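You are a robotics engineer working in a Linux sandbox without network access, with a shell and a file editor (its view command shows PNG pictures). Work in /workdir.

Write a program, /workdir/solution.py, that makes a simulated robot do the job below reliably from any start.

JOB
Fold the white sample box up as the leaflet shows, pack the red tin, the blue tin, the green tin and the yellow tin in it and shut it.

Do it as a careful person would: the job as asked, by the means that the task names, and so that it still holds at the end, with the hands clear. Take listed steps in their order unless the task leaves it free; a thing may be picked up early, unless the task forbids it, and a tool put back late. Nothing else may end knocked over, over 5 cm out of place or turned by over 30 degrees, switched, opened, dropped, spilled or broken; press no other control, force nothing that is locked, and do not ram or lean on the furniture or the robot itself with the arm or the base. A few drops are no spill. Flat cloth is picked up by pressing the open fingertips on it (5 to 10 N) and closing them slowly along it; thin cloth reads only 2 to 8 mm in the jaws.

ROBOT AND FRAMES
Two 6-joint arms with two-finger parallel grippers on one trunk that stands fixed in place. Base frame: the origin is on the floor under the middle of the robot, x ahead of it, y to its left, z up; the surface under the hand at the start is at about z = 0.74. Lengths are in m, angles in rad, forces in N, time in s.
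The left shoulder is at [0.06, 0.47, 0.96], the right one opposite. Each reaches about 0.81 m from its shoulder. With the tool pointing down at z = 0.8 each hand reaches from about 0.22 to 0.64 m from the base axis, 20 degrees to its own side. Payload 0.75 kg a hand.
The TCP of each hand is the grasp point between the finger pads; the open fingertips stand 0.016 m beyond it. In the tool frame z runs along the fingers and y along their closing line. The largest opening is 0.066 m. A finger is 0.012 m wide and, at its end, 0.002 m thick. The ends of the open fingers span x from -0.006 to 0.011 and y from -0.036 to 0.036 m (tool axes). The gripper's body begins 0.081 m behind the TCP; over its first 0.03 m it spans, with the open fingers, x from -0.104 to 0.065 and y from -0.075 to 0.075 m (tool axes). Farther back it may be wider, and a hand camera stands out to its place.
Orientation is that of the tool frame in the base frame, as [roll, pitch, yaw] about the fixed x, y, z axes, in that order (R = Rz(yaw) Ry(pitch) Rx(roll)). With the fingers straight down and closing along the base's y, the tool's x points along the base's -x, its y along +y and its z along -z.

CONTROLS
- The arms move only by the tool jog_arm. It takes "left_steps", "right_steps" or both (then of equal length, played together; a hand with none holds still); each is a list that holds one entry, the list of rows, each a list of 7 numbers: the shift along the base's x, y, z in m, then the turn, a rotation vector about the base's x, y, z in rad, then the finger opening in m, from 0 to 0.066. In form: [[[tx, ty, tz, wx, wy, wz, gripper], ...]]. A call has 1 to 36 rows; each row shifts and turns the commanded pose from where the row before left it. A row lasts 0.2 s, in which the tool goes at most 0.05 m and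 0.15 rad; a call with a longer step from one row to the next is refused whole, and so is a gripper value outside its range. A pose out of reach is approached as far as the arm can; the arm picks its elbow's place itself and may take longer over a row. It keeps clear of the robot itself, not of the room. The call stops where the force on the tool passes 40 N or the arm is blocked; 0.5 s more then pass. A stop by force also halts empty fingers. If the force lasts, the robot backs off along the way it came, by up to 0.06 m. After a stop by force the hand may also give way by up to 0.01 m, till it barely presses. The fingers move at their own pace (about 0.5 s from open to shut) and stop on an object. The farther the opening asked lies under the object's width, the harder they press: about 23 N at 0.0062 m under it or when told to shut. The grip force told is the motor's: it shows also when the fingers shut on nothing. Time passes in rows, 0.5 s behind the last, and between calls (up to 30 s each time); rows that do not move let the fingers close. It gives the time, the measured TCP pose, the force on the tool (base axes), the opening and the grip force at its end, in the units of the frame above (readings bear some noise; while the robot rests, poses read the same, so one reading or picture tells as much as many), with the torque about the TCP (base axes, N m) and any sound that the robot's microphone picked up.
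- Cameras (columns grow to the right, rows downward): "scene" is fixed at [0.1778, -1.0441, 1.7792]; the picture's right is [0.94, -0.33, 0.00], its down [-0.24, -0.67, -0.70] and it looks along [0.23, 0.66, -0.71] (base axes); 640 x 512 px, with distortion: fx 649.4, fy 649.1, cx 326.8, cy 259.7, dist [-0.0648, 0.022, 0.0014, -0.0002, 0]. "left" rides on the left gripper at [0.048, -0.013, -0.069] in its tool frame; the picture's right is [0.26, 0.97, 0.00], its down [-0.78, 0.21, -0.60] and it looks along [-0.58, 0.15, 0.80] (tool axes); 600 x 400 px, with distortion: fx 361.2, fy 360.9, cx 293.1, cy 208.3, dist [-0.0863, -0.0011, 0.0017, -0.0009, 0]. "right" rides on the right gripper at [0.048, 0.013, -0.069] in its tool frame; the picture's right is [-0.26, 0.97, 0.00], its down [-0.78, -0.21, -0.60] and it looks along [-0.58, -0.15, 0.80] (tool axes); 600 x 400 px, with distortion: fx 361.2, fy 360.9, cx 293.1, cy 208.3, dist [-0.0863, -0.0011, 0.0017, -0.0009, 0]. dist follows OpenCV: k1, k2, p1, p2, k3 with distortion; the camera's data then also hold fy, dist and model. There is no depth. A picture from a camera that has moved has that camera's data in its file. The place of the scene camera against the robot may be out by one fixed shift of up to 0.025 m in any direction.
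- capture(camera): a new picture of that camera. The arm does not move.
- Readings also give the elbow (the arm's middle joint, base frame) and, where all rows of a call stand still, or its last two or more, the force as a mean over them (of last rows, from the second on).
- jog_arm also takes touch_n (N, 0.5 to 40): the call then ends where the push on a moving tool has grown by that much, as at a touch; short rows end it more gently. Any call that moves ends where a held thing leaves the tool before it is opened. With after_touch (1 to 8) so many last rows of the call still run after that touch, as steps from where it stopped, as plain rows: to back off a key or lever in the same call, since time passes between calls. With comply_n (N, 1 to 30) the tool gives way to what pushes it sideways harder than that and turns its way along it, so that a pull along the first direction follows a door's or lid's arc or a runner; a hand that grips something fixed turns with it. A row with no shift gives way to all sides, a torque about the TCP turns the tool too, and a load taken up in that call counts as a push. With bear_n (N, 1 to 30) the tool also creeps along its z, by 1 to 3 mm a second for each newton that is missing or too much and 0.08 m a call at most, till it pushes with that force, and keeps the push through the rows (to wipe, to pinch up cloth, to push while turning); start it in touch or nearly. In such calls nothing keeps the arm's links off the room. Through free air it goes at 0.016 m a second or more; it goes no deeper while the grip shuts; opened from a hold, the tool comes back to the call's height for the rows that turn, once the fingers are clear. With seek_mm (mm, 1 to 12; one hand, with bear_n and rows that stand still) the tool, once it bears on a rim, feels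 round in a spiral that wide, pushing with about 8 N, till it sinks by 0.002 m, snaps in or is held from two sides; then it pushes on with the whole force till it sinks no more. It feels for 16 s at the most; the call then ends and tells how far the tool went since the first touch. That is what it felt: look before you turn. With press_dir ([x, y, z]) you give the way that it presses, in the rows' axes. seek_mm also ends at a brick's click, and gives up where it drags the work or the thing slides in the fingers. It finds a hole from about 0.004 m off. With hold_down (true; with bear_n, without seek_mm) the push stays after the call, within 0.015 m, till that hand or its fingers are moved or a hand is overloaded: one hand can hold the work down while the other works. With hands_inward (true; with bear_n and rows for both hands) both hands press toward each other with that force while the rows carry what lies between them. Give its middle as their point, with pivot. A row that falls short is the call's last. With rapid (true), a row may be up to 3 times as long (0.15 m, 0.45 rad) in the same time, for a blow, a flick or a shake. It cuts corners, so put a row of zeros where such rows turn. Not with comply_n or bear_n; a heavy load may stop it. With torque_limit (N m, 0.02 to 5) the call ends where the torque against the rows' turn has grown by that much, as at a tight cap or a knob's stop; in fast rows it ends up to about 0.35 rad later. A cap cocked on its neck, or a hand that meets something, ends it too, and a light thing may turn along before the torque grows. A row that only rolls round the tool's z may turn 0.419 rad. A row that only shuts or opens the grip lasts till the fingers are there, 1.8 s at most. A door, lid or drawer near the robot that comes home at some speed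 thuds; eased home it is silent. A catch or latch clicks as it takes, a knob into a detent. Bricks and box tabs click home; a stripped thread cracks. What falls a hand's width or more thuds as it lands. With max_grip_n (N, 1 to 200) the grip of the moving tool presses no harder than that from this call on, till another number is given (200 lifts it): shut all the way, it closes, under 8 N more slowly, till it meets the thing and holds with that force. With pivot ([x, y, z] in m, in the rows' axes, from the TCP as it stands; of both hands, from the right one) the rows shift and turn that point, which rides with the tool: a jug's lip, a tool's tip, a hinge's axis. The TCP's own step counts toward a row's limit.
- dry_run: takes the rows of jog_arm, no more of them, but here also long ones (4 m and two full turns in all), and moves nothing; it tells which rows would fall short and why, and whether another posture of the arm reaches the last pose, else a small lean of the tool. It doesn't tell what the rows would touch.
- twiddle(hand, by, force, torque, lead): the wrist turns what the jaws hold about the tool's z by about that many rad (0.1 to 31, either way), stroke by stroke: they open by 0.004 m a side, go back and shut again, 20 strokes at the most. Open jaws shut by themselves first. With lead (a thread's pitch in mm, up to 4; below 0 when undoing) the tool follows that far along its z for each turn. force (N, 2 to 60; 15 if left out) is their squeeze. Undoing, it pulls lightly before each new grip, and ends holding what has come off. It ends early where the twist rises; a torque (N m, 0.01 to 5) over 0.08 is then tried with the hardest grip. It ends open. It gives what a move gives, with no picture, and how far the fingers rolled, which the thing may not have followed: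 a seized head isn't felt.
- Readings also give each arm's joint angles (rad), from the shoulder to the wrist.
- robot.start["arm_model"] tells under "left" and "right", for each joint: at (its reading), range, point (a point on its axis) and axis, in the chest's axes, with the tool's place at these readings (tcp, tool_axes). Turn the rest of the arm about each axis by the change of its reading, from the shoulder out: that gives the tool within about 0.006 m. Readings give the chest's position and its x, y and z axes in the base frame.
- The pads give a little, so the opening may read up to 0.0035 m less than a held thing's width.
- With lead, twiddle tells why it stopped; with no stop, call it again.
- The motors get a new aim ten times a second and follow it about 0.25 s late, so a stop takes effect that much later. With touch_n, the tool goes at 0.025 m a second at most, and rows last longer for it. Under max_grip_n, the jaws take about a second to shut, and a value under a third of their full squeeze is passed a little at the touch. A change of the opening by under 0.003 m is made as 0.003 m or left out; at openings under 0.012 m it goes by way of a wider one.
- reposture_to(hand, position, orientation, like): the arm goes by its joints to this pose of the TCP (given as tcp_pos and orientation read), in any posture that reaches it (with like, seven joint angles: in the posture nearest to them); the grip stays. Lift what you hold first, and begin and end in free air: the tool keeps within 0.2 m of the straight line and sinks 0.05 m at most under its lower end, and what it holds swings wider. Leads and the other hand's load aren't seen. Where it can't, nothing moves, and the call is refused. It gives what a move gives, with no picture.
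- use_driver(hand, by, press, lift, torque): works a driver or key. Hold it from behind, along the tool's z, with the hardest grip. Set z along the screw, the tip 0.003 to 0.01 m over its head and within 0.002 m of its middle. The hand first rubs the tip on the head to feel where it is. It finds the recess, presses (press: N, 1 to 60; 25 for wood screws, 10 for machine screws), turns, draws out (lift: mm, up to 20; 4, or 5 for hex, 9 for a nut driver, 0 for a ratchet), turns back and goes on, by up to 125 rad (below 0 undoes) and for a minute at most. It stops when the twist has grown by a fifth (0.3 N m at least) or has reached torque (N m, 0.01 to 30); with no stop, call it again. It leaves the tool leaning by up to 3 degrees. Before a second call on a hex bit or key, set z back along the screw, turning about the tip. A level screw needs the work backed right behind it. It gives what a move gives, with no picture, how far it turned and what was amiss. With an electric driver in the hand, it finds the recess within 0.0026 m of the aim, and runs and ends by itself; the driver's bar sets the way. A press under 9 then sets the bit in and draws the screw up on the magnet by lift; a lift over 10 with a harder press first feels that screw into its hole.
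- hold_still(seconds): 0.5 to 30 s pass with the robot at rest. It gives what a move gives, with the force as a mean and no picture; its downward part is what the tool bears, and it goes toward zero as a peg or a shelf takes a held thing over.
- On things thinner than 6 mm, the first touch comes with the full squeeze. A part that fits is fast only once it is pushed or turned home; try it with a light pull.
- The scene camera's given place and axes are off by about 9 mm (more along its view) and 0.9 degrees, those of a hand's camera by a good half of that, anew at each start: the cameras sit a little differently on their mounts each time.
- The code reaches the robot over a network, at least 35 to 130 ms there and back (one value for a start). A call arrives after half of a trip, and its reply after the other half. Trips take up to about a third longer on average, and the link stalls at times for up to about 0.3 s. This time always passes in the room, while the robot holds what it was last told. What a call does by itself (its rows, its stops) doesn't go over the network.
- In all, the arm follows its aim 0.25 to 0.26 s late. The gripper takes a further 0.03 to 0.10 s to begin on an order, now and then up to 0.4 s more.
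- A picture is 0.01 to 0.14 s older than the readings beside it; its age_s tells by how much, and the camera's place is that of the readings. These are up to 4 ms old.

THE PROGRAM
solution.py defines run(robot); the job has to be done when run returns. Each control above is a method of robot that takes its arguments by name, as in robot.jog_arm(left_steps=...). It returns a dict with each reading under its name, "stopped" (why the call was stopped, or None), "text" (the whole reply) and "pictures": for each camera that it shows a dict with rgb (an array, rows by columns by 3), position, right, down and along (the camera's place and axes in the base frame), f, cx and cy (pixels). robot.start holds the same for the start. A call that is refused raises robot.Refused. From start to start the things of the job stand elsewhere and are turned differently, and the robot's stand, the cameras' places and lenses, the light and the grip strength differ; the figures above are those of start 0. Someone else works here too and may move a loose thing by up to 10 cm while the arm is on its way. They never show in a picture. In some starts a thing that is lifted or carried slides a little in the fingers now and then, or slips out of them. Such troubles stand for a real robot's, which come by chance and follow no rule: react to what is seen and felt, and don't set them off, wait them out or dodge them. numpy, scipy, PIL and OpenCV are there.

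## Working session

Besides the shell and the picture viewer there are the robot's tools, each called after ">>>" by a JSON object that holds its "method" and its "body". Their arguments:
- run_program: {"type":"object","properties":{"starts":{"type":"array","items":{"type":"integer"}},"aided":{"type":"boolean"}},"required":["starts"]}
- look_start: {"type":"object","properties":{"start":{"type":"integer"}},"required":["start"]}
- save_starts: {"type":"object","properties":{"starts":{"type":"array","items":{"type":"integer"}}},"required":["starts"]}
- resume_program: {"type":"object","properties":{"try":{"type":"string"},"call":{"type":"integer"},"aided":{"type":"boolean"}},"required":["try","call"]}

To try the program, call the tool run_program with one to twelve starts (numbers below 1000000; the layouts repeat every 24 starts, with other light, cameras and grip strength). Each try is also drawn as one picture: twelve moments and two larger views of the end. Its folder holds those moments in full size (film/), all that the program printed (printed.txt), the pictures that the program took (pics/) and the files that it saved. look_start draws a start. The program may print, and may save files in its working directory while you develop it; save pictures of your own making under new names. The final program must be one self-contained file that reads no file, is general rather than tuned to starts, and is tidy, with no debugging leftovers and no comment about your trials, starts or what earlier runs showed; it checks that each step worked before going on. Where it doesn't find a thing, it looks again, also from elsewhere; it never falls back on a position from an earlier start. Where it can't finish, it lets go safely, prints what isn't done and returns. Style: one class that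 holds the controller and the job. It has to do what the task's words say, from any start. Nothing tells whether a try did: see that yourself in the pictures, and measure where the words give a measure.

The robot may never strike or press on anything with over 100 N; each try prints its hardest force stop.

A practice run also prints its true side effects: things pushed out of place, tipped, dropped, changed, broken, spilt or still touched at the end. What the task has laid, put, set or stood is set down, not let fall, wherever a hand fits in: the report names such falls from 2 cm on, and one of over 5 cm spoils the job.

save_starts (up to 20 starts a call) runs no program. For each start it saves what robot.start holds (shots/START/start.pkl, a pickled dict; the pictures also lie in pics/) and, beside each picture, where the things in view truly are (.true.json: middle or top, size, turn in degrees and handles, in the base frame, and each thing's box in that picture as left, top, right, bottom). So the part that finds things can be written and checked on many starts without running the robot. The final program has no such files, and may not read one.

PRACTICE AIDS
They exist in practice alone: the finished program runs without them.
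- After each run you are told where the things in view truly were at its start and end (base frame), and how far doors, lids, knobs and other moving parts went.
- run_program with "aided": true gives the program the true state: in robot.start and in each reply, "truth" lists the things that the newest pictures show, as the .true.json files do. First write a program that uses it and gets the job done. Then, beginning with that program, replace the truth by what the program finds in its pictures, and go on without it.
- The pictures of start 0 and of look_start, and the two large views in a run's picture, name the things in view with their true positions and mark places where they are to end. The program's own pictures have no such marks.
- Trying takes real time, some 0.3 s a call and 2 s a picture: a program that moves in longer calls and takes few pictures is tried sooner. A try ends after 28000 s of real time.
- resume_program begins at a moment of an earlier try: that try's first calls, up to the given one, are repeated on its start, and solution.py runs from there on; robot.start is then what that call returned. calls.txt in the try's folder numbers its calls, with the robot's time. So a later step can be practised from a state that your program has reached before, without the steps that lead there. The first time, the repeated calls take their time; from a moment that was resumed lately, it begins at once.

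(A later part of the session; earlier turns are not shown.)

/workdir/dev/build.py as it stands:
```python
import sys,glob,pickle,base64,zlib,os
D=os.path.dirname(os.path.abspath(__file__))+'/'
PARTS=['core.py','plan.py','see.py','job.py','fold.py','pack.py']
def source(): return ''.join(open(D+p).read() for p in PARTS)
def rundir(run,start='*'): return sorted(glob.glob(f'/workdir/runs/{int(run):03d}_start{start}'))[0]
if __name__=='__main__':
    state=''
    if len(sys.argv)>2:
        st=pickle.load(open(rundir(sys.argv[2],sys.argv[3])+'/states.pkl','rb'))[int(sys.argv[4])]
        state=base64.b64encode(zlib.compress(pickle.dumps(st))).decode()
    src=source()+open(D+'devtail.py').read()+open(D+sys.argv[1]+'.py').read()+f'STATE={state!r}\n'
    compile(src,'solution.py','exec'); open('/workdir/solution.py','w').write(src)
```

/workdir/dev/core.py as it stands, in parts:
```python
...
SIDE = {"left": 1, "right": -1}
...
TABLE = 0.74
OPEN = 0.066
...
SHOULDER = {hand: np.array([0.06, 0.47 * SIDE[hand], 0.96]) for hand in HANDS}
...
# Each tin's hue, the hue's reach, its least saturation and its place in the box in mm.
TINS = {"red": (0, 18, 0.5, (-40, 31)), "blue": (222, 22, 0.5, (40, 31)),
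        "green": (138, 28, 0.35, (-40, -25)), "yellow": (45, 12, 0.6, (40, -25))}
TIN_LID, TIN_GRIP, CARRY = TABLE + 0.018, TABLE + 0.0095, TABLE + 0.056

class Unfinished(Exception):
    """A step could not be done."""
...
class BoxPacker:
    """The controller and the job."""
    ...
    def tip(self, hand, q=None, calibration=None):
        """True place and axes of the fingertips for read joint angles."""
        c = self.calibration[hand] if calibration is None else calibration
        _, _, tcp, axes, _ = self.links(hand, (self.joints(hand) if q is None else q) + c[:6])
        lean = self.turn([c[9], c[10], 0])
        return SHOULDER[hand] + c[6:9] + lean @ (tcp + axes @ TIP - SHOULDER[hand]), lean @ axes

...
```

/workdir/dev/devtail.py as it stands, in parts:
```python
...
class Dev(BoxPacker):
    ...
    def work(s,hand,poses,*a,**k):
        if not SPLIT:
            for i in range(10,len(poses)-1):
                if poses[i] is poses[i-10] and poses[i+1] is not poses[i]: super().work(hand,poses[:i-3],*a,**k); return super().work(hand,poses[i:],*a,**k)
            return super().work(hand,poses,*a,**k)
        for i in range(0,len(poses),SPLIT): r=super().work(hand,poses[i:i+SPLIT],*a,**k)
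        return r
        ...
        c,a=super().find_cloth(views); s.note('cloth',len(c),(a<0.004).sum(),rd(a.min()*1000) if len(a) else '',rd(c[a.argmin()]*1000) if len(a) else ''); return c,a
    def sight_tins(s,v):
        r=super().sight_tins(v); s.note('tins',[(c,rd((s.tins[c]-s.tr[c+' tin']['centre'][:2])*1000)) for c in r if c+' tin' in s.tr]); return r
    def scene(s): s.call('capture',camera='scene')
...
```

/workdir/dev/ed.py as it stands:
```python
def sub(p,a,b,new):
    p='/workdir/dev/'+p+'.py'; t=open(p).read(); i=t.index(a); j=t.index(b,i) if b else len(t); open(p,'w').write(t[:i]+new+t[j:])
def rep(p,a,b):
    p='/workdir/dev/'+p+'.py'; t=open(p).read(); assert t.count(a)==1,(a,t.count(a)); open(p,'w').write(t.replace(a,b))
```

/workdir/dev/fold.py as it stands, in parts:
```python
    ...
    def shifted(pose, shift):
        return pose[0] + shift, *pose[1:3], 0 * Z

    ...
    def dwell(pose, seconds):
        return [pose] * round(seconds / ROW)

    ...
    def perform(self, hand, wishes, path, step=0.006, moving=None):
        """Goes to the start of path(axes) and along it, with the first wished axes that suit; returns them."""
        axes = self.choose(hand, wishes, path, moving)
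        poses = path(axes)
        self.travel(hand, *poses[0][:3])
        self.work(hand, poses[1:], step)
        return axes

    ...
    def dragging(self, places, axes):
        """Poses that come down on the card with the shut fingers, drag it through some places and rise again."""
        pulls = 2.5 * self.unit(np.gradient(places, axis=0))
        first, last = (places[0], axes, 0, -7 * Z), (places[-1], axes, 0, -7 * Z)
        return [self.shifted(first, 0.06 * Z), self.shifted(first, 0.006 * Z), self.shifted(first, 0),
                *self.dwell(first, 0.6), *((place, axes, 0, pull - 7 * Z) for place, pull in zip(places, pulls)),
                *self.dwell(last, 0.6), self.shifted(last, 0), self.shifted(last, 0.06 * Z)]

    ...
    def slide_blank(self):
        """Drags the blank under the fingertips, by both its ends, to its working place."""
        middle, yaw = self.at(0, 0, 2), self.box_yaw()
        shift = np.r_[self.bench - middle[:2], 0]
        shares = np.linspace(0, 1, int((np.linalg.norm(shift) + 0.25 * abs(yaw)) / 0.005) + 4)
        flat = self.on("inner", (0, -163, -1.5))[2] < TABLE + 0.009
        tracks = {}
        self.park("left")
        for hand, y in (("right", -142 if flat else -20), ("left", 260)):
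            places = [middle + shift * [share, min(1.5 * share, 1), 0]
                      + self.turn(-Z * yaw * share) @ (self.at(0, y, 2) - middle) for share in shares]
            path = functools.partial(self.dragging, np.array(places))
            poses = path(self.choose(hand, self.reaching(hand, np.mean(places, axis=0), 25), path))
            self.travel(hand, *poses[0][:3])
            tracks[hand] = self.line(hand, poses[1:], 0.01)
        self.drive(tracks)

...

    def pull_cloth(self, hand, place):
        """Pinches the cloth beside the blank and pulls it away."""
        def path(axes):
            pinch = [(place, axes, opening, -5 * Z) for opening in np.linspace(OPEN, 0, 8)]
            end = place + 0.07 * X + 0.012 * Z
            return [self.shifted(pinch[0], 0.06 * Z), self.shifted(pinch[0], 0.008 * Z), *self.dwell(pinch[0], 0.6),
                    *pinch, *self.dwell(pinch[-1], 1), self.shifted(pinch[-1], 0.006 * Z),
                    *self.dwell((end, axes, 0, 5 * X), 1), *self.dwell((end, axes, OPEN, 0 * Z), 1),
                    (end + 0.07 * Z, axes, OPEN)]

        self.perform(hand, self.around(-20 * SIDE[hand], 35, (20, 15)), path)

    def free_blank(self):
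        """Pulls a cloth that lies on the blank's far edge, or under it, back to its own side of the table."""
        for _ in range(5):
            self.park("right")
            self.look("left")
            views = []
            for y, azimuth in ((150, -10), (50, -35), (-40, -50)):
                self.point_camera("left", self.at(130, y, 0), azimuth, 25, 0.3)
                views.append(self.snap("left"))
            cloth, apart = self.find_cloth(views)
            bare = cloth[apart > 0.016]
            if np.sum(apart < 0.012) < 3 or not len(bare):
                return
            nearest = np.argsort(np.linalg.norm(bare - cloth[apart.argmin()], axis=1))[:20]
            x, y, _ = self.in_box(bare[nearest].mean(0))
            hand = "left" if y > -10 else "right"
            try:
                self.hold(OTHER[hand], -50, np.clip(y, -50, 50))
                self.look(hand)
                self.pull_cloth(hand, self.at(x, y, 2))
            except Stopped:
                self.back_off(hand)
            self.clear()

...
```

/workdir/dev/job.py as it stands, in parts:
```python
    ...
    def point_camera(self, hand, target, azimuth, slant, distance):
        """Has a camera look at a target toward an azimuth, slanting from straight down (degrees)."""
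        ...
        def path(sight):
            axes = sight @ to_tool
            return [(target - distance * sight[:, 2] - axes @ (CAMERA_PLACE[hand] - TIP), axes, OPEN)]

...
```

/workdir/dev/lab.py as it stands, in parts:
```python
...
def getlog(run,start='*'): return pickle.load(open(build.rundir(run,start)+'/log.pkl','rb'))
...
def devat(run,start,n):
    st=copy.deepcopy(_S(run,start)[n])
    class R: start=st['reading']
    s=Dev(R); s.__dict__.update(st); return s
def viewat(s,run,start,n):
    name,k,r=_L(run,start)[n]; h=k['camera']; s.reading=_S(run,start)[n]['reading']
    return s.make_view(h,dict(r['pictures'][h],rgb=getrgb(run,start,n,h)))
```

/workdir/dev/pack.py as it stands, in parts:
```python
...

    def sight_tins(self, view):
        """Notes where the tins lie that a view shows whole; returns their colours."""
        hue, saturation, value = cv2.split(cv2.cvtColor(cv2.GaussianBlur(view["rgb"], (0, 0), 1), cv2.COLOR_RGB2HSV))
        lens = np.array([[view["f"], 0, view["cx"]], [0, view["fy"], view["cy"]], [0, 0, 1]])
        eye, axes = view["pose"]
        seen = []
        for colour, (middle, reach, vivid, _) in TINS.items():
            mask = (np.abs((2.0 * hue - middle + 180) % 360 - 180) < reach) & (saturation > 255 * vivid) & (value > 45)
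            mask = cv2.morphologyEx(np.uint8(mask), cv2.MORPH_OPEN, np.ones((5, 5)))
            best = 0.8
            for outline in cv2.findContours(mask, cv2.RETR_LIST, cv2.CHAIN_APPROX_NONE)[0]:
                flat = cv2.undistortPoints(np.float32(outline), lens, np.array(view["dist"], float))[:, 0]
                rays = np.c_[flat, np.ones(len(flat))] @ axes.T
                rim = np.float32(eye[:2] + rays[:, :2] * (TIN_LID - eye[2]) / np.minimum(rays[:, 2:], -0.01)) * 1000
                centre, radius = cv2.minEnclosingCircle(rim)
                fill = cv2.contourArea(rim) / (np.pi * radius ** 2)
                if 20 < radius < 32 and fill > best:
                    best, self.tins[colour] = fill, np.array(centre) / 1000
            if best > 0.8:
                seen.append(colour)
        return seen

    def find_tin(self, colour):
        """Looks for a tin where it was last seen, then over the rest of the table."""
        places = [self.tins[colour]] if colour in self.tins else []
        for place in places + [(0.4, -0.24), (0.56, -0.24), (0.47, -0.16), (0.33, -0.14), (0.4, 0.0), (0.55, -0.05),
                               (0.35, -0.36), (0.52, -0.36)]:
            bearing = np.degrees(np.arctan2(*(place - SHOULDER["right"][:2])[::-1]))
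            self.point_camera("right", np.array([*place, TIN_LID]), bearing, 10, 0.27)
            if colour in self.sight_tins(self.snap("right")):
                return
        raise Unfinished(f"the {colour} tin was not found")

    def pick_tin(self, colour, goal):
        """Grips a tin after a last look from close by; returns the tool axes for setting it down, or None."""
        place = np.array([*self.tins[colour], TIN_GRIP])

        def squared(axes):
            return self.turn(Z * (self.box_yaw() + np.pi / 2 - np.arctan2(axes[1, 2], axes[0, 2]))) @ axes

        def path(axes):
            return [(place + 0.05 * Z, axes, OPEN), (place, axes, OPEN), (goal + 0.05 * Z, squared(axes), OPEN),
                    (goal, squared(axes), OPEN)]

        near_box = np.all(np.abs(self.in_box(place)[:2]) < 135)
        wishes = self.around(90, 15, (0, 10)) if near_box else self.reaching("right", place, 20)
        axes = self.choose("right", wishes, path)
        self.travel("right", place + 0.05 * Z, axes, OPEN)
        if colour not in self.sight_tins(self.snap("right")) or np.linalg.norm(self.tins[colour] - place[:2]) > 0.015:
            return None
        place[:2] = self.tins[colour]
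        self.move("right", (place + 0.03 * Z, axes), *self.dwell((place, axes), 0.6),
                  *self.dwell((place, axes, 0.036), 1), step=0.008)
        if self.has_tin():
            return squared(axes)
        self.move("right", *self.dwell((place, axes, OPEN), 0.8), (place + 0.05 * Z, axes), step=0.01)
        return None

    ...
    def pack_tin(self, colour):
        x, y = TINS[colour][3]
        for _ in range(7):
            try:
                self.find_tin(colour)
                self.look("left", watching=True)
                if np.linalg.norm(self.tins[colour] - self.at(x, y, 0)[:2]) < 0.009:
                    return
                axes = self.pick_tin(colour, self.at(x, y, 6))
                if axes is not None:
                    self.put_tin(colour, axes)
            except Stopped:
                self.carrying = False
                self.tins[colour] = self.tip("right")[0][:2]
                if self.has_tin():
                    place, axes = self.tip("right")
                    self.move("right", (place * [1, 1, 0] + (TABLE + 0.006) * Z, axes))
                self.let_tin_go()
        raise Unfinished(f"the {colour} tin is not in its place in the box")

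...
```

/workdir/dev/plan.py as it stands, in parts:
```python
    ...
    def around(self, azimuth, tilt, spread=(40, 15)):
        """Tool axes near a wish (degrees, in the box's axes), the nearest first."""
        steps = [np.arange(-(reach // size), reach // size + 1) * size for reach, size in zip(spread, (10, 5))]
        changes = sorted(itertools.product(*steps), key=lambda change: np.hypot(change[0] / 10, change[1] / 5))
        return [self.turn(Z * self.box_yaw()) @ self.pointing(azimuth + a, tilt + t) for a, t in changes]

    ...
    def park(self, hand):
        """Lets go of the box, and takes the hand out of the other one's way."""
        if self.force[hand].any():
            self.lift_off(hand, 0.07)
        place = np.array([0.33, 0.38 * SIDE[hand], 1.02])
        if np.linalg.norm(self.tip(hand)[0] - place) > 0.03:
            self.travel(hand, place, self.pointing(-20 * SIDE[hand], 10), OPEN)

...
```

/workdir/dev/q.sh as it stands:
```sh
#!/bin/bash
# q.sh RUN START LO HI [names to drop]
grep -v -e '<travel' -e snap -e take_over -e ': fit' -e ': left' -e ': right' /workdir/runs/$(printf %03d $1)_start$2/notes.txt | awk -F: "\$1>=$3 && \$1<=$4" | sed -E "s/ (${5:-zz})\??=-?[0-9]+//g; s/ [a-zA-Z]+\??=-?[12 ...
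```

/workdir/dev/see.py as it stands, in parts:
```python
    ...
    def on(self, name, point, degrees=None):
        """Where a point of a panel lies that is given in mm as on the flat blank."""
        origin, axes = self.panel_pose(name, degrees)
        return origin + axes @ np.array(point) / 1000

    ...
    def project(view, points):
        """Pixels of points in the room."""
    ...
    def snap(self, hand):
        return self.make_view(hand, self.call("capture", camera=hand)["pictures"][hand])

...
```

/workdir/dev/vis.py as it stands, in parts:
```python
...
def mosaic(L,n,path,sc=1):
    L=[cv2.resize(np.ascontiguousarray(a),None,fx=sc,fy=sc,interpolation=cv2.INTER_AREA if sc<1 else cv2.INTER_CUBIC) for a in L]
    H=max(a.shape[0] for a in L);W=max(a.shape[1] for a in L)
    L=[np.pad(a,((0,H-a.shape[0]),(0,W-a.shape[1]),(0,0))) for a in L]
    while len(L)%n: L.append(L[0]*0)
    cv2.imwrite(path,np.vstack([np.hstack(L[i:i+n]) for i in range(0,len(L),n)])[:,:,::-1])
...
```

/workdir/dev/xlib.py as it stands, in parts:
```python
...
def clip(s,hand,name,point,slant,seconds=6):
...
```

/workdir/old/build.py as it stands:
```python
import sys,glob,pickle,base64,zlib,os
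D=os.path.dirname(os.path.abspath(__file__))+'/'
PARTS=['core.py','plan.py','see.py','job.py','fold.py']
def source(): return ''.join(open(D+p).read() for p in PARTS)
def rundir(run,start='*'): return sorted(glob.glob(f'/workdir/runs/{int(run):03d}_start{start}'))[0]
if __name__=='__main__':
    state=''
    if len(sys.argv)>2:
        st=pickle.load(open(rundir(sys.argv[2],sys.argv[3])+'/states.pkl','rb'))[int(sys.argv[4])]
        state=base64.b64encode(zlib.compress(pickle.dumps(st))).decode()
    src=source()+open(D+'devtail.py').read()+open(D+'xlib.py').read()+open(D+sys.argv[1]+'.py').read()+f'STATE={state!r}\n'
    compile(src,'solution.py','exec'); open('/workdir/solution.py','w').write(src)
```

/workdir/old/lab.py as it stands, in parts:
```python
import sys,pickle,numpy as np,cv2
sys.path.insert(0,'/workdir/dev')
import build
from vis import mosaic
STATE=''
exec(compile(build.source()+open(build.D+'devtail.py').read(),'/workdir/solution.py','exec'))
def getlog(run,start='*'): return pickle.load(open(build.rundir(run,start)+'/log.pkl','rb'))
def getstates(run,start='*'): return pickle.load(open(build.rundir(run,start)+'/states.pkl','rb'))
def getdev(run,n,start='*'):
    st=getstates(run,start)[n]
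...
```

```bash
cd /workdir; cat > /tmp/t.py <<'E'
import sys; sys.path.insert(0,'/workdir/dev')
from lab import *
L=getlog(50,20)
caps=[n for n,(name,k,r) in L.items() if name=='capture' and n>=33]
print(caps)
ims=[]
for n in caps[:8]:
    s=devat(50,20,n); v=viewat(s,50,20,n)
    t=s.tr.get('red tin')
    if t:
        p=s.project(v,np.array(t['centre'])+[0,0,.008]).astype(int); print(n,t['centre'],p, end=' ')
        hsv=cv2.cvtColor(cv2.GaussianBlur(v['rgb'],(0,0),1),cv2.COLOR_RGB2HSV)
        if 0<=p[0]<600 and 0<=p[1]<400: print(hsv[p[1],p[0]], hsv[min(p[1]+20,399),p[0]],end='')
    print(BoxPacker.sight_tins(s,v))
    ims.append(v['rgb'])
mosaic(ims,4,'/workdir/v/a.png',0.6)
E
python3 /tmp/t.py; dev/q.sh 50 11 60 200 | head -70
```

```text
[35, 37, 39, 41, 43, 45, 48, 50]
35 [0.296, -0.266, 0.754] [315  25] [166  34 185] [179 151 159]['blue', 'green', 'yellow']
37 [0.296, -0.266, 0.754] [377 517] ['green', 'yellow']
39 [0.296, -0.266, 0.754] [ 259 -118] ['green']
41 [0.296, -0.266, 0.754] [184  26] [168  32 208] [179 157 171]['blue']
43 [0.296, -0.266, 0.754] [576 436] []
45 [0.296, -0.266, 0.754] [526 521] []
48 [0.296, -0.266, 0.754] [431 124] [96 40 32] [20 21 37]['blue', 'green', 'yellow']
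50 [0.296, -0.266, 0.754] [ 439 -112] ['green']
68: cloth 2703 11 -4 [526, 66, 743]
73: r[-50, 51, 6] e[0, 1, 4] g0 F13 box [393, -15, 742] y-6 <hold
74: r[-49, 52, 5] e[1, 2, 3] g0 F25 box [393, -14, 741] y-6 sR=4 <hold
78: l[184, 62, 5] e[-37, -15, -79] g5 F36 r[-43, 55, 5] e[8, 1, 3] g0 F19 box [409, -18, 741] y-9 sR=4 beR=3 <pull_cloth
79: l[194, 62, 4] e[-27, -15, -80] g5 F24 r[-41, 55, 6] e[9, 1, 4] g0 F3 box [426, -17, 742] y-9 <pull_cloth
82: l[171, 70, 44] e[0, -1, -2] g17 F26 r[-42, 55, 5] e[9, 1, 3] g0 F21 box [427, -21, 742] y-11 <back_off
84: r[-52, 54, 69] e[-1, -1, -3] g0 F9 box [423, -23, 742] y-12 <lift_off
94: cloth 2218 9 -3 [566, 46, 743]
100: l[-84, 268, 3] e[3, 2, -59] g0 F11 r[-5, -127, 3] e[1, 0, -59] g0 F13 box [393, -7, 743] y-3 t1 <slide_blank
101: l[-88, 266, 59] e[-1, 0, -3] g0 F10 r[-6, -128, 58] e[-1, 0, -4] g0 F9 box [397, -10, 743] y-5 t1 <slide_blank
107: l[-30, 263, 59] e[-1, 0, -3] g0 F9 r[8, -139, 59] e[0, -2, -3] g0 F10 box [398, -5, 743] y-2 t1 <slide_blank
112: r[-49, 51, 6] e[1, 1, 4] g0 F16 box [402, 0, 743] y-1 t1 <hold
113: r[-49, 52, 5] e[1, 2, 3] g0 F26 box [402, 0, 741] y-1 sR=4 <hold
117: l[177, 80, 5] e[-44, -13, -79] g3 F20 r[-47, 48, 6] e[6, 3, 4] g0 F8 box [419, 5, 742] y-1 <pull_cloth
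120: l[155, 87, 47] e[-1, 0, -2] g15 F22 r[-46, 49, 7] e[0, 2, 1] g0 F9 box [419, 5, 742] y-1 <back_off
121: r[-48, 23, 44] e[0, 0, -3] g0 F18 box [420, 7, 742] y1 beR=6 <back_off
131: cloth 2928 7 3 [554, 22, 743]
137: l[-24, 249, 61] e[-1, 1, -1] g0 F10 r[-32, -154, 59] e[-1, 0, -3] g0 F11 box [397, -3, 742] y1 beR?=6 <slide_blank
142: r[-50, 16, 6] e[0, 2, 4] g0 F14 box [398, 0, 742] y2 <hold
143: r[-50, 16, 6] e[0, 3, 4] g0 F26 box [398, 0, 741] y2 <hold
147: l[202, 17, 14] e[-21, 5, -70] g3 F25 r[-50, 15, 6] e[1, 4, 4] g0 F20 box [399, -3, 741] y-1 beR=3 <pull_cloth
148: l[221, 15, 77] e[-2, 3, -7] g66 F9 r[-54, 18, 6] e[-3, 7, 4] g0 F21 box [403, -11, 741] y-7 beR=3 <pull_cloth
150: r[-53, 11, 69] e[-3, 0, -3] g0 F16 box [403, -12, 742] y-6 beR=3 <lift_off
159: cloth 1634 1 2 [542, 54, 743]
165: l[-42, 264, 62] e[-1, 0, 0] g0 F9 r[4, -138, 59] e[0, -2, -3] g0 F10 box [394, -4, 742] y-1 beR?=3 <slide_blank
170: r[-52, 52, 6] e[-2, 2, 4] g0 F15 box [396, -2, 742] y0 <hold
171: r[-51, 53, 5] e[-1, 3, 3] g0 F23 box [396, -1, 741] y0 <hold
175: l[201, 83, 17] e[-21, 3, -67] g4 F21 r[-45, 50, 5] e[6, 2, 3] g0 F19 box [414, -2, 741] y-2 <pull_cloth
176: l[222, 81, 83] e[0, 1, -1] g66 F9 r[-45, 50, 5] e[6, 2, 3] g0 F20 box [414, -1, 741] y-2 <pull_cloth
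178: r[-53, 49, 70] e[-2, 0, -2] g0 F9 box [412, -2, 742] y-2 <lift_off
187: cloth 2859 0 20 [566, 90, 743]
```

View /workdir/v/a.png

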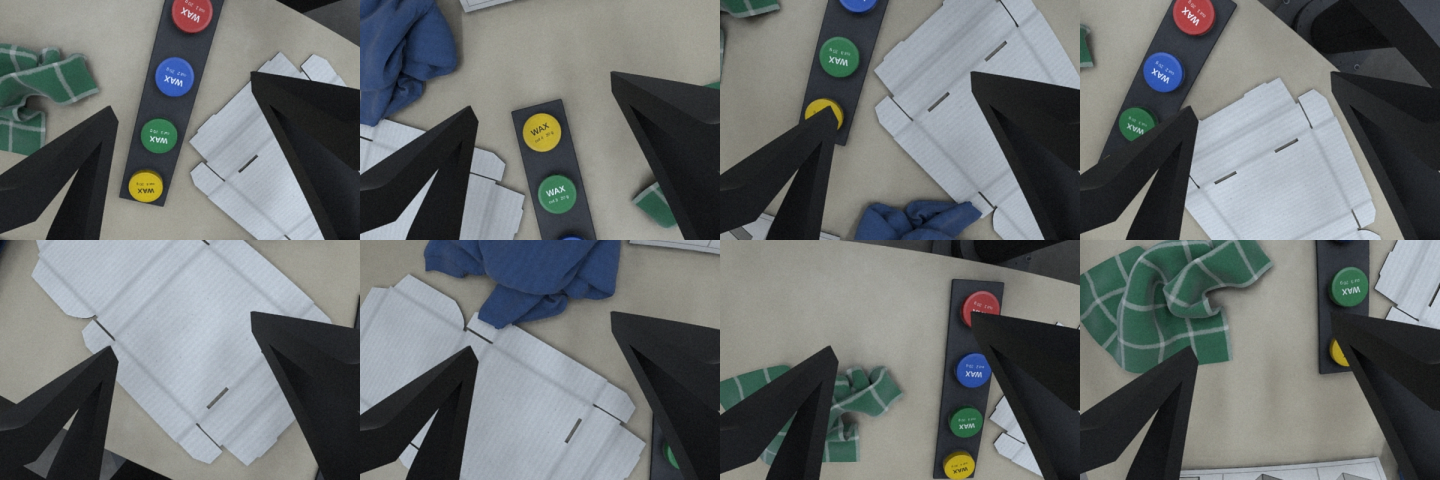

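```bash
cd /workdir; cat > /tmp/e.py <<'E'
import sys; sys.path.insert(0,'/workdir/dev')
from ed import *
rep('fold','''        flat = self.on("inner", (0, -163, -1.5))[2] < TABLE + 0.009
        tracks = {}''','''        corners = [self.on("inner", (x, -166, -1.5)) for x in (-85, 85)]
        flat = all(z < TABLE + 0.009 and y > self.bench[1] - 0.2 for _, y, z in corners)
        tracks = {}''')
rep('fold','pulls = 2.5 * self.unit','pulls = 3.5 * self.unit')
sub('fold','    def pull_cloth','    def free_blank','''    def pull_cloth(self, hand, place):
        """Pinches the cloth beside the blank and pulls it away, the harder the longer it sticks."""
        def path(axes):
            pinch = [(place, axes, opening, -5 * Z) for opening in np.linspace(OPEN, 0, 8)]
            return [self.shifted(pinch[0], 0.07 * (X + Z)), self.shifted(pinch[0], 0.05 * Z),
                    self.shifted(pinch[0], 0.008 * Z), *self.dwell(pinch[0], 0.6), *pinch, *self.dwell(pinch[-1], 1),
                    self.shifted(pinch[-1], 0.006 * Z)]

        axes = self.perform(hand, self.around(-20 * SIDE[hand], 45, (20, 15)), path, 0.008)
        for number, pull in enumerate(np.linspace(4, 16, 14)):
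            x = self.tip(hand)[0][0]
            if x < place[0] + 0.06:
                aim = np.array([x + 0.01, place[1] + 0.008 * (-1) ** number, TABLE + 0.012])
                self.work(hand, self.dwell((aim, axes, 0, pull * (X + 0.25 * Z)), 0.6))
        here = self.tip(hand)[0]
        self.work(hand, [*self.dwell((here, axes, OPEN, 0 * Z), 1), (here + 0.07 * Z, axes)])

''')
rep('fold','''        for _ in range(5):
            self.park("right")''','''        for _ in range(7):
            self.park("right")''')
rep('core','"red": (0, 18, 0.5,','"red": (0, 16, 0.42,')
sub('pack','    def sight_tins','    def pick_tin','''    def sight_tins(self, view):
        """For each colour, how round the patch is that looks most like that tin, and where it lies."""
        hue, saturation, value = cv2.split(cv2.cvtColor(cv2.GaussianBlur(view["rgb"], (0, 0), 1), cv2.COLOR_RGB2HSV))
        lens = np.array([[view["f"], 0, view["cx"]], [0, view["fy"], view["cy"]], [0, 0, 1]])
        eye, axes = view["pose"]
        seen = dict.fromkeys(TINS, (0.0, None))
        for colour, (middle, reach, vivid, _) in TINS.items():
            mask = (np.abs((2.0 * hue - middle + 180) % 360 - 180) < reach) & (saturation > 255 * vivid) & (value > 45)
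            mask = cv2.morphologyEx(np.uint8(mask), cv2.MORPH_OPEN, np.ones((5, 5)))
            for outline in cv2.findContours(mask, cv2.RETR_LIST, cv2.CHAIN_APPROX_NONE)[0]:
                flat = cv2.undistortPoints(np.float32(outline), lens, np.array(view["dist"], float))[:, 0]
                rays = np.c_[flat, np.ones(len(flat))] @ axes.T
                rim = np.float32(eye[:2] + rays[:, :2] * (TIN_LID - eye[2]) / np.minimum(rays[:, 2:], -0.01)) * 1000
                centre, radius = cv2.minEnclosingCircle(rim)
                fill = cv2.contourArea(rim) / (np.pi * max(radius, 22) ** 2)
                if radius < 32 and fill > seen[colour][0]:
                    seen[colour] = fill, np.array(centre) / 1000
        self.tins |= {colour: place for colour, (fill, place) in seen.items() if fill > ROUND}
        return seen

    def find_tin(self, colour):
        """Looks for a tin where it was last seen, then over the rest of the table and at what shows in part."""
        places = [self.tins[colour]] if colour in self.tins else []
        for place in places + [(0.4, -0.24), (0.56, -0.24), (0.3, -0.26), (0.47, -0.14), (0.32, -0.1), (0.4, 0.0),
                               (0.55, -0.05), (0.35, -0.36), (0.52, -0.36)]:
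            for _ in range(2):
                bearing = np.degrees(np.arctan2(*(place - SHOULDER["right"][:2])[::-1]))
                self.point_camera("right", np.array([*place, TIN_LID]), bearing, 10, 0.27)
                fill, place = self.sight_tins(self.snap("right"))[colour]
                if fill > ROUND:
                    return
                if fill < 0.45 or np.linalg.norm(place - SHOULDER["right"][:2]) > 0.66:
                    break
        raise Unfinished(f"the {colour} tin was not found")

''')
rep('pack','''        if colour not in self.sight_tins(self.snap("right")) or np.linalg.norm(self.tins[colour] - place[:2]) > 0.015:
            return None
        place[:2] = self.tins[colour]''','''        fill, seen = self.sight_tins(self.snap("right"))[colour]
        if fill < ROUND or np.linalg.norm(seen - place[:2]) > 0.015:
            return None
        place[:2] = seen''')
rep('core','TIN_LID, TIN_GRIP,','ROUND = 0.8  # share of its circle that a tin fills when it shows whole\nTIN_LID, TIN_GRIP,')
rep('devtail',"for c in r if c+' tin' in s.tr]","for c in r if r[c][0]>ROUND and c+' tin' in s.tr]")
E
python3 /tmp/e.py; cat dev/show.py dev/vis.py | head -40; python3 dev/show.py 048_13 95 300 lr 5 0.6
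```

```text
import sys; sys.path.insert(0,'/workdir/dev')
from lab import *
a=sys.argv[1:]
run,_,st=a[0].partition('_')
P=pics(run,st or '*',int(a[1]) if len(a)>1 else 0,int(a[2]) if len(a)>2 else 9999,a[3] if len(a)>3 else None)
n=int(a[4]) if len(a)>4 else 3
mosaic(P,min(n,len(P)),'/workdir/v/a.png',float(a[5]) if len(a)>5 else 1)
from base import *
def proj(pic,P,cam=None):
    p,R=cam if cam is not None else campose(pic)
    X=(np.asarray(P)-p)@R; z=np.maximum(X[...,2],1e-4); x=X[...,0]/z; y=X[...,1]/z
    k1,k2,p1,p2,_=pic['dist']; r2=np.minimum(x*x+y*y,2.0); f=1+k1*r2+k2*r2*r2
    return np.stack([(x*f+2*p1*x*y+p2*(r2+2*x*x))*pic['f']+pic['cx'],(y*f+p1*(r2+2*y*y)+2*p2*x*y)*pic['fy']+pic['cy']],-1)
def campose(pic):
    R=np.c_[pic['right'],pic['down'],pic['along']]; u,_,v=np.linalg.svd(R)
    return np.array(pic['position']),u@v
def rays(pic,uv):
    K=np.array([[pic['f'],0,pic['cx']],[0,pic['fy'],pic['cy']],[0,0,1]])
    n=cv2.undistortPoints(np.array(uv,float).reshape(-1,1,2),K,np.array(pic['dist'],float)).reshape(-1,2)
    return np.c_[n,np.ones(len(n))]
def rectify(pic,cam,c,yaw,z=0.743,res=0.0005):
    X,Y=np.meshgrid(np.arange(-0.16,0.16,res),np.arange(0.33,-0.2,-res))
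    P=np.stack([X,Y,0*X],-1)@Rz(yaw).T+[c[0],c[1],z]
    uv=proj(pic,P,cam).astype(np.float32)
    return cv2.remap(pic['rgb'],uv[...,0],uv[...,1],cv2.INTER_CUBIC)
def mosaic(L,n,path,sc=1):
    L=[cv2.resize(np.ascontiguousarray(a),None,fx=sc,fy=sc,interpolation=cv2.INTER_AREA if sc<1 else cv2.INTER_CUBIC) for a in L]
    H=max(a.shape[0] for a in L);W=max(a.shape[1] for a in L)
    L=[np.pad(a,((0,H-a.shape[0]),(0,W-a.shape[1]),(0,0))) for a in L]
    while len(L)%n: L.append(L[0]*0)
    cv2.imwrite(path,np.vstack([np.hstack(L[i:i+n]) for i in range(0,len(L),n)])[:,:,::-1])
def load(n,s="*"):
    import glob
    return pickle.load(open(sorted(glob.glob(f'/workdir/runs/{n:03d}_start{s}'))[0]+'/log.pkl','rb'))
```

View /workdir/v/a.png

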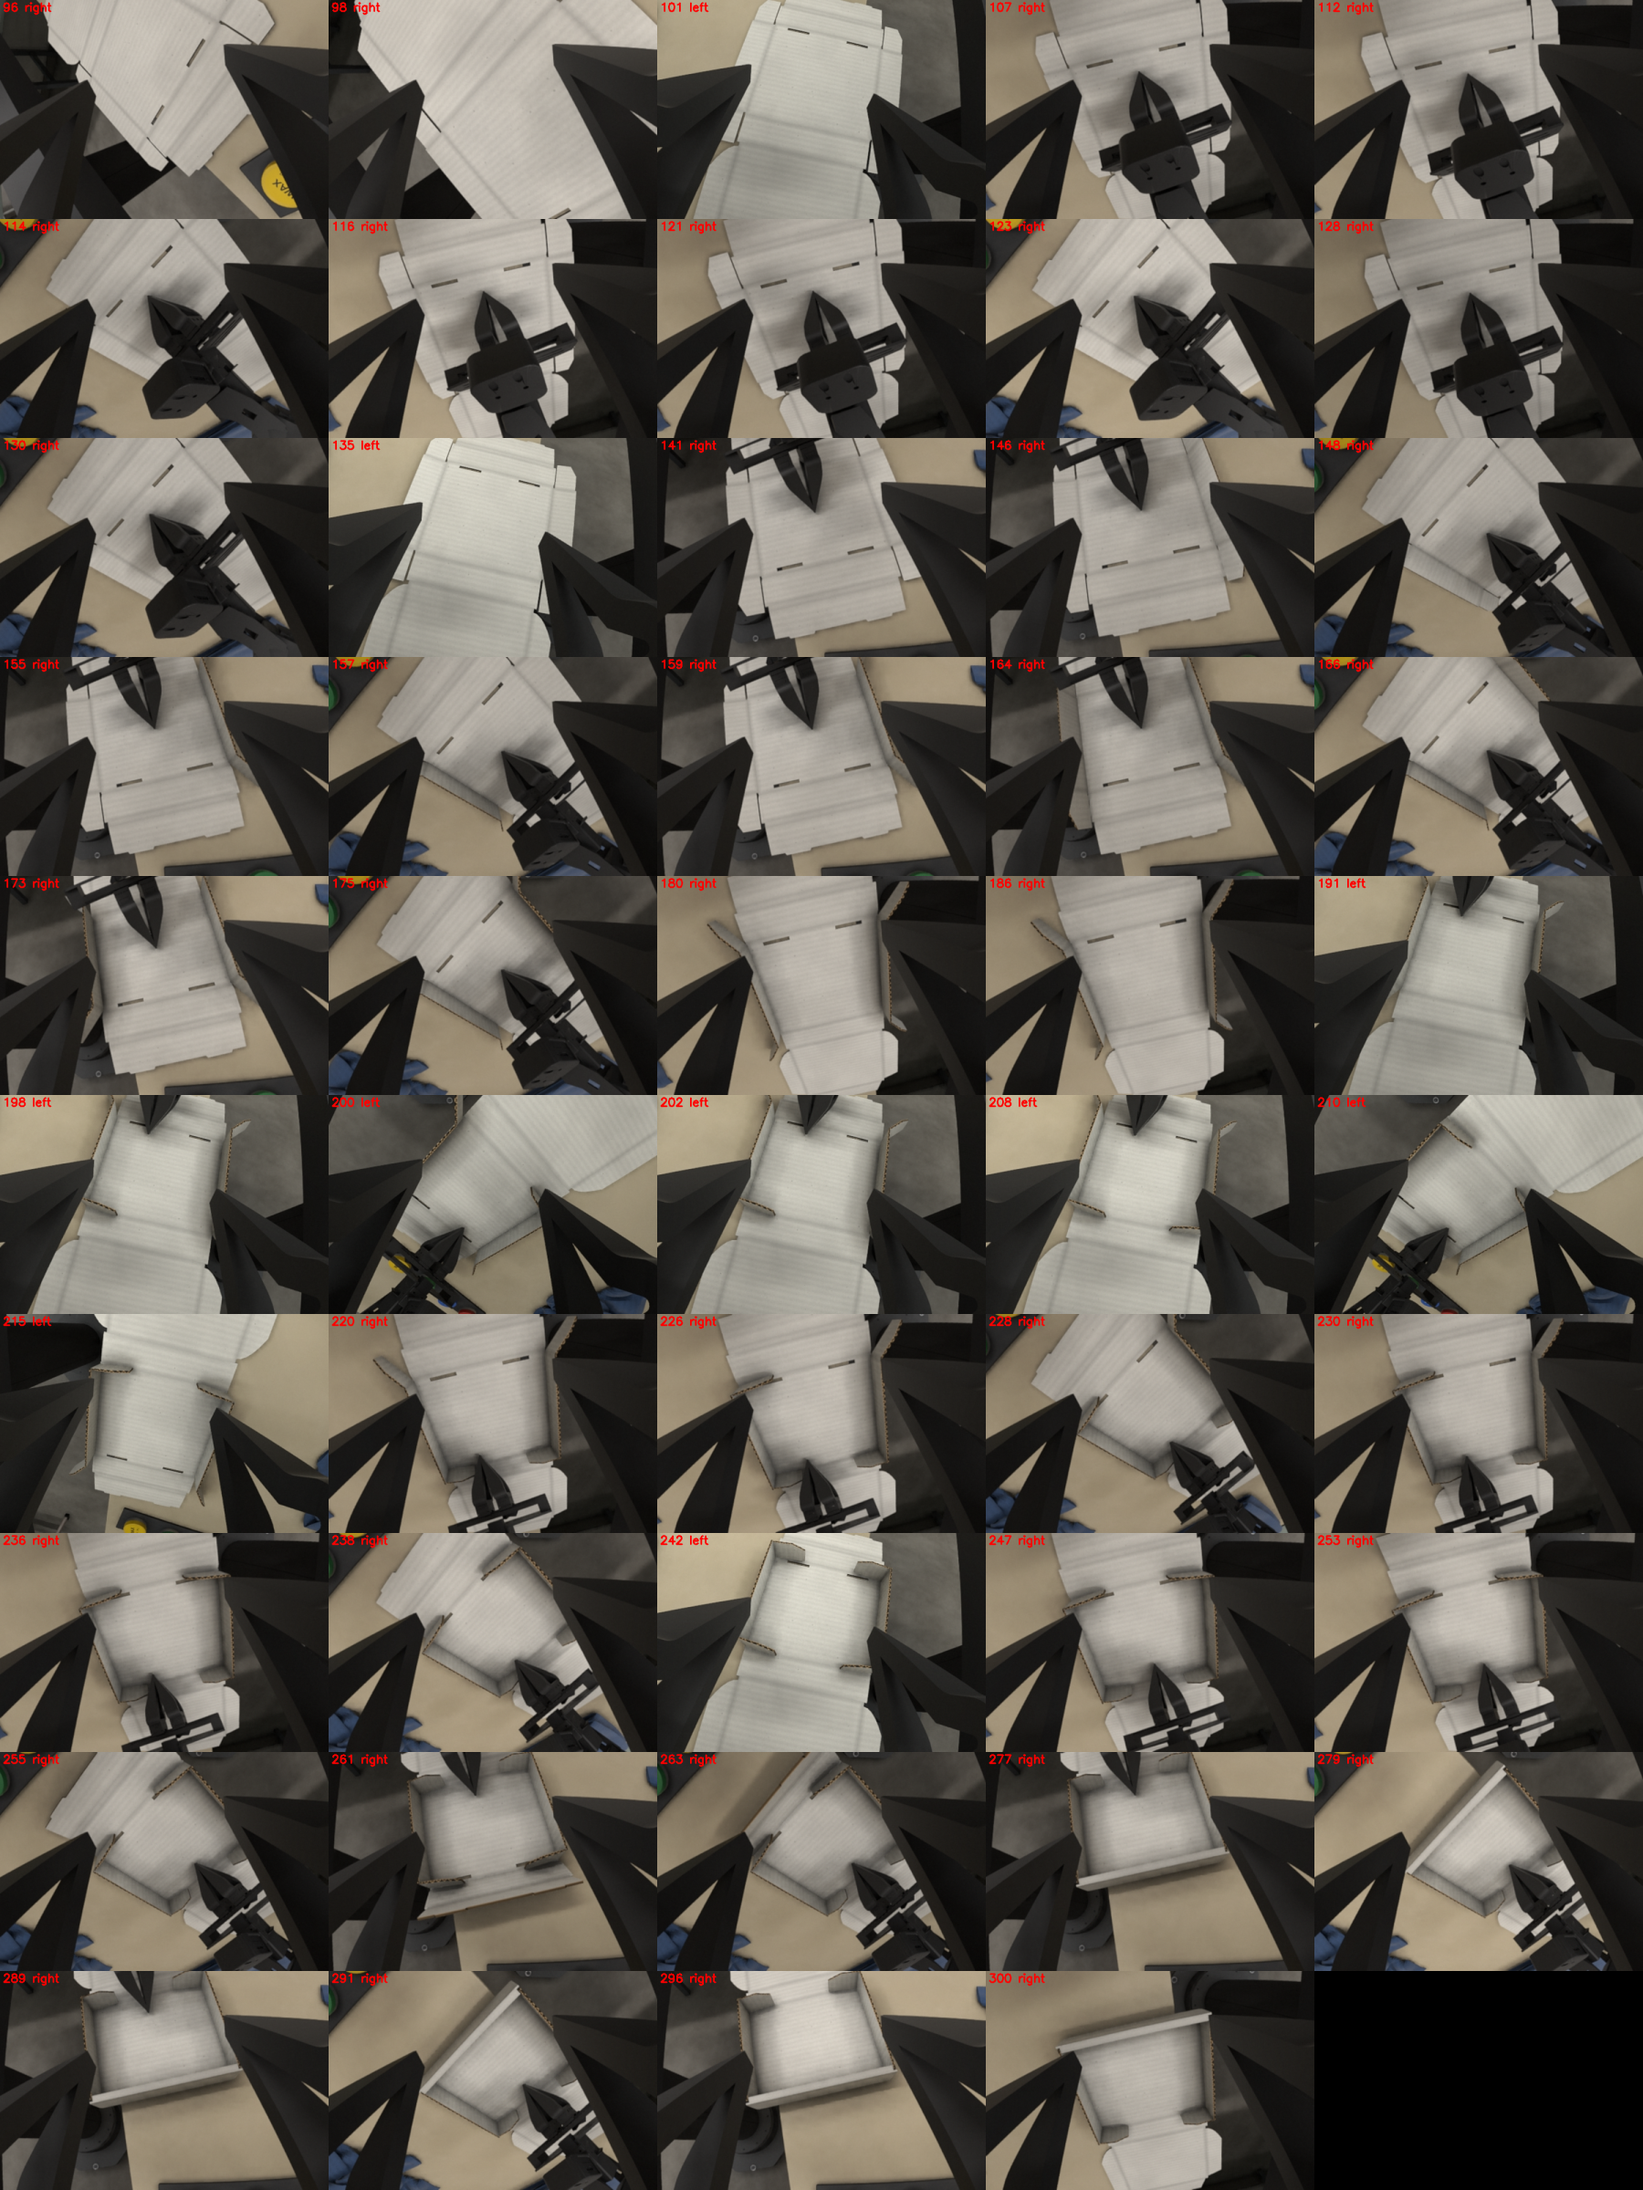

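```bash
cd /workdir; grep -c ROUND dev/pack.py; python3 dev/show.py 048_17 365 700 lr 6 0.5
```

```text
3
```

View /workdir/v/a.png

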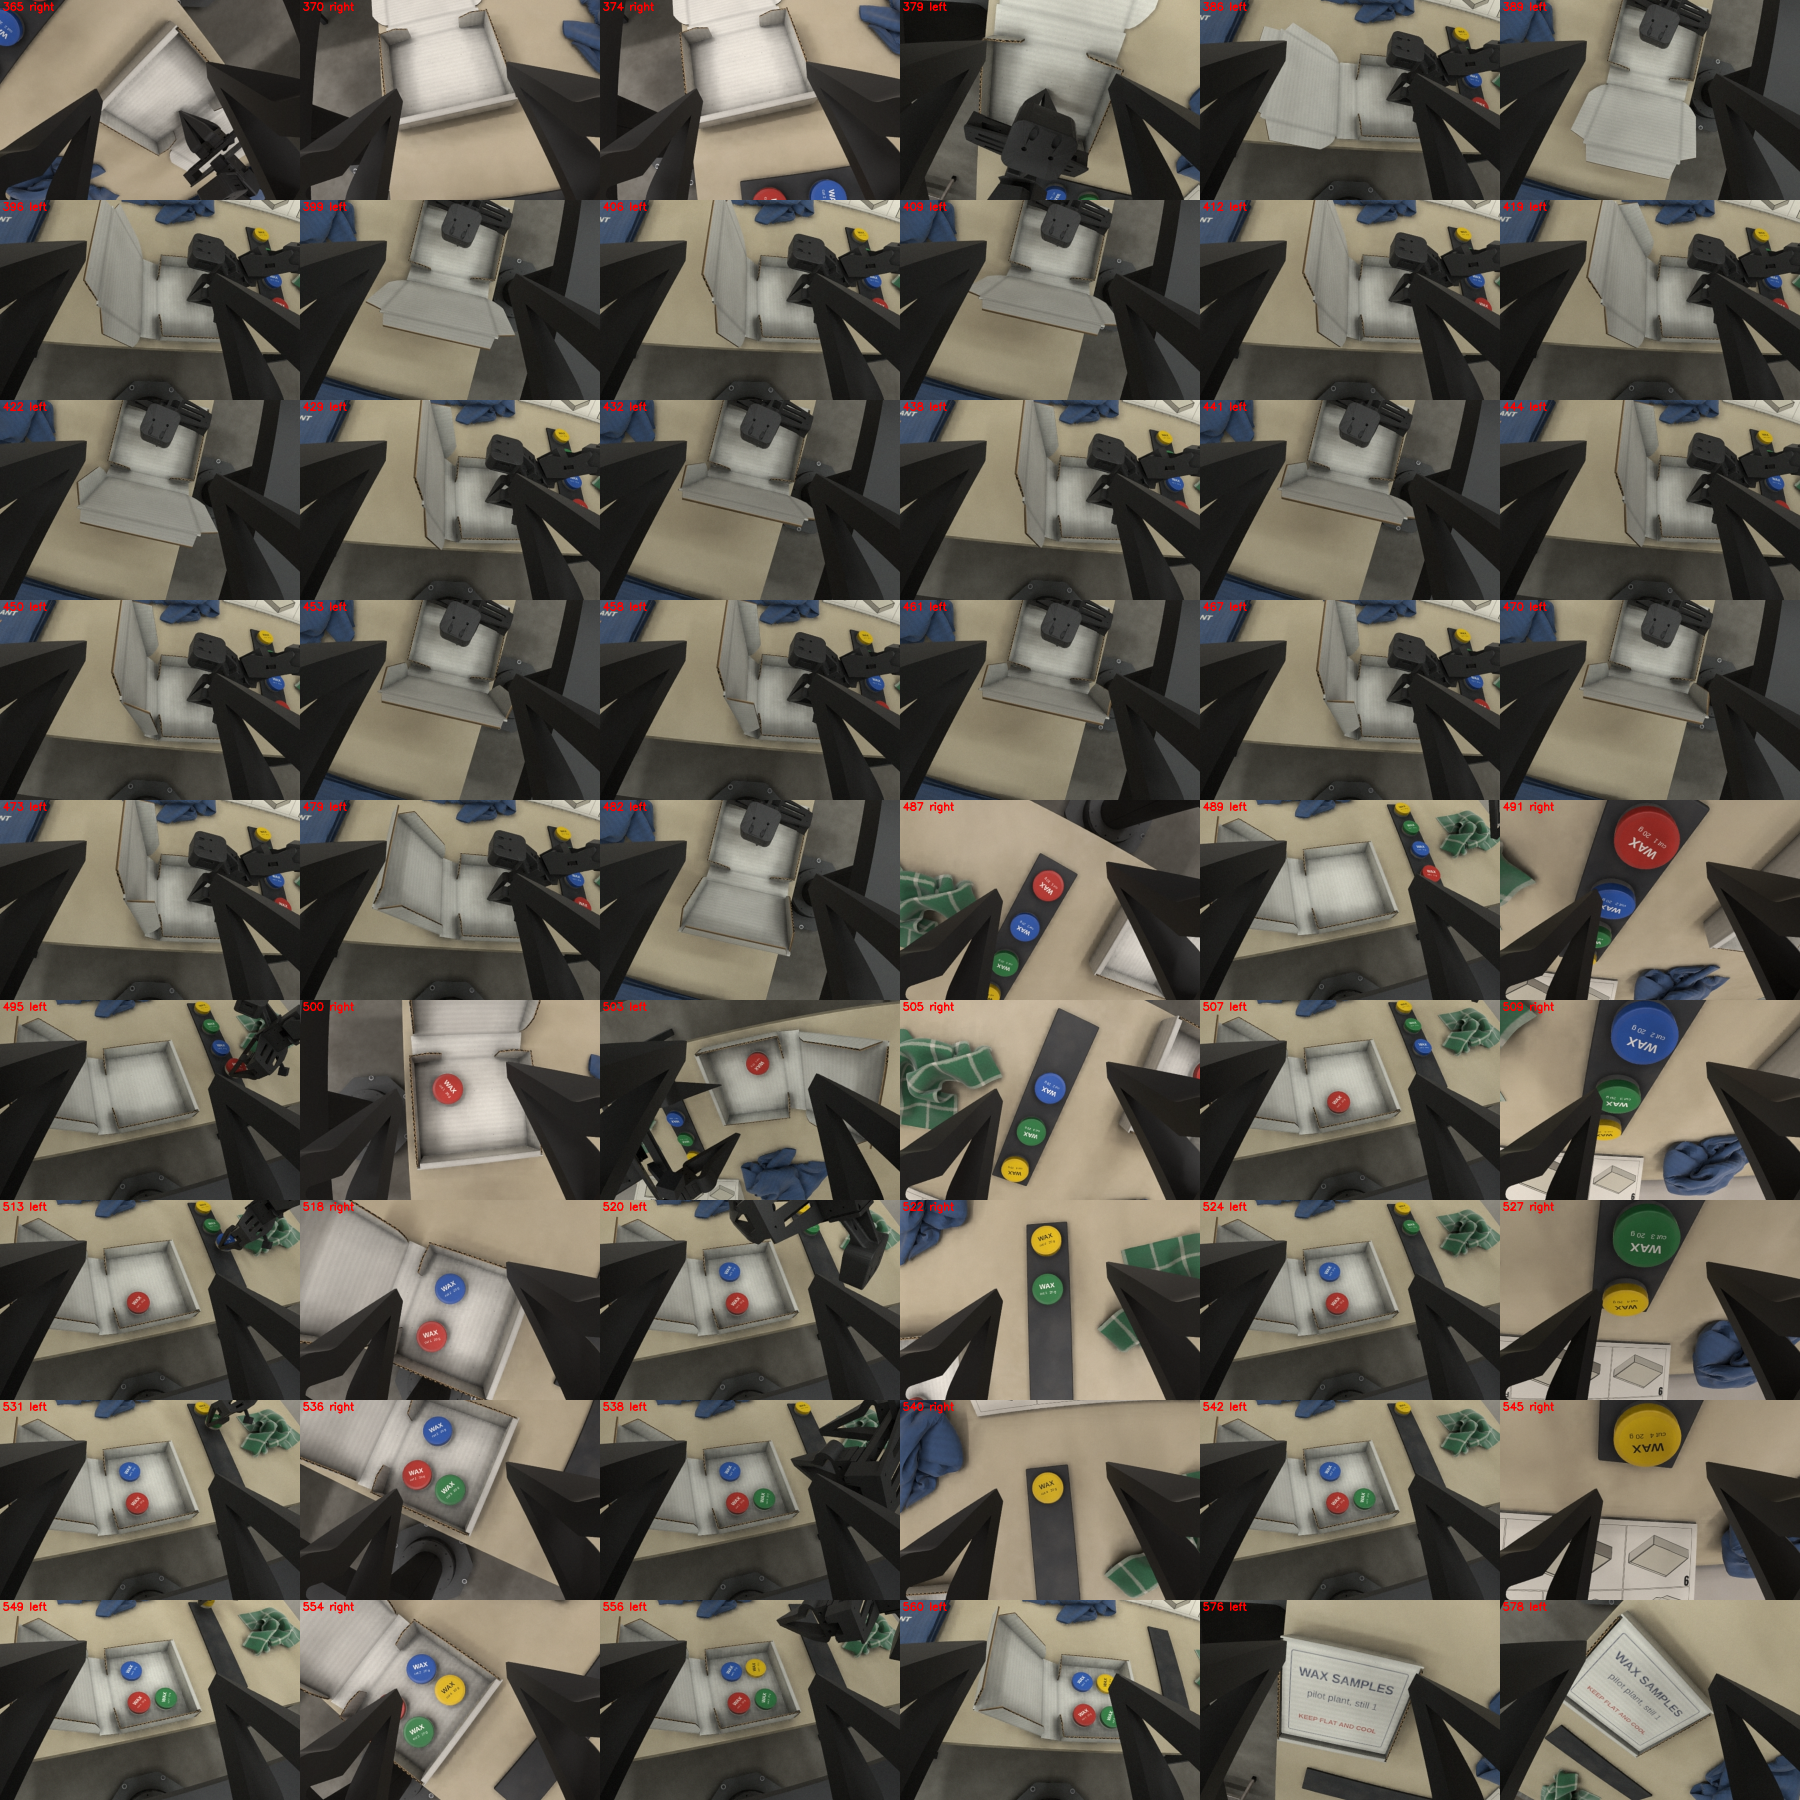

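```bash
cd /workdir; cat > /tmp/t.py <<'E'
import sys; sys.path.insert(0,'/workdir/dev')
from lab import *
ims=[]
for run,st,n in ((48,17,467),(48,13,263),(48,13,175),(48,13,289)):
    s=devat(run,st,n); v=viewat(s,run,st,n)
    rgb=cv2.GaussianBlur(v['rgb'].astype(np.float32),(0,0),0.7); wb=np.median(rgb[v['white']>0.95],0); rgb/=wb
    print(wb)
    g=lambda a: np.uint8(np.clip(np.dstack([a]*3)*230,0,255))
    ims+=[np.uint8(np.clip(rgb*230,0,255)),g(3*rgb[...,2]-2*rgb[...,0]),g((rgb[...,2]/(rgb[...,0]+.01)-0.6)*2.2)]
mosaic(ims,3,'/workdir/v/a.png',1)
E
python3 /tmp/t.py
```

```text
[169.0571 162.6176 142.2845]
[174.6054 168.9673 159.9256]
[179.0901 173.2129 163.886 ]
[190.062  184.1416 174.5407]
```

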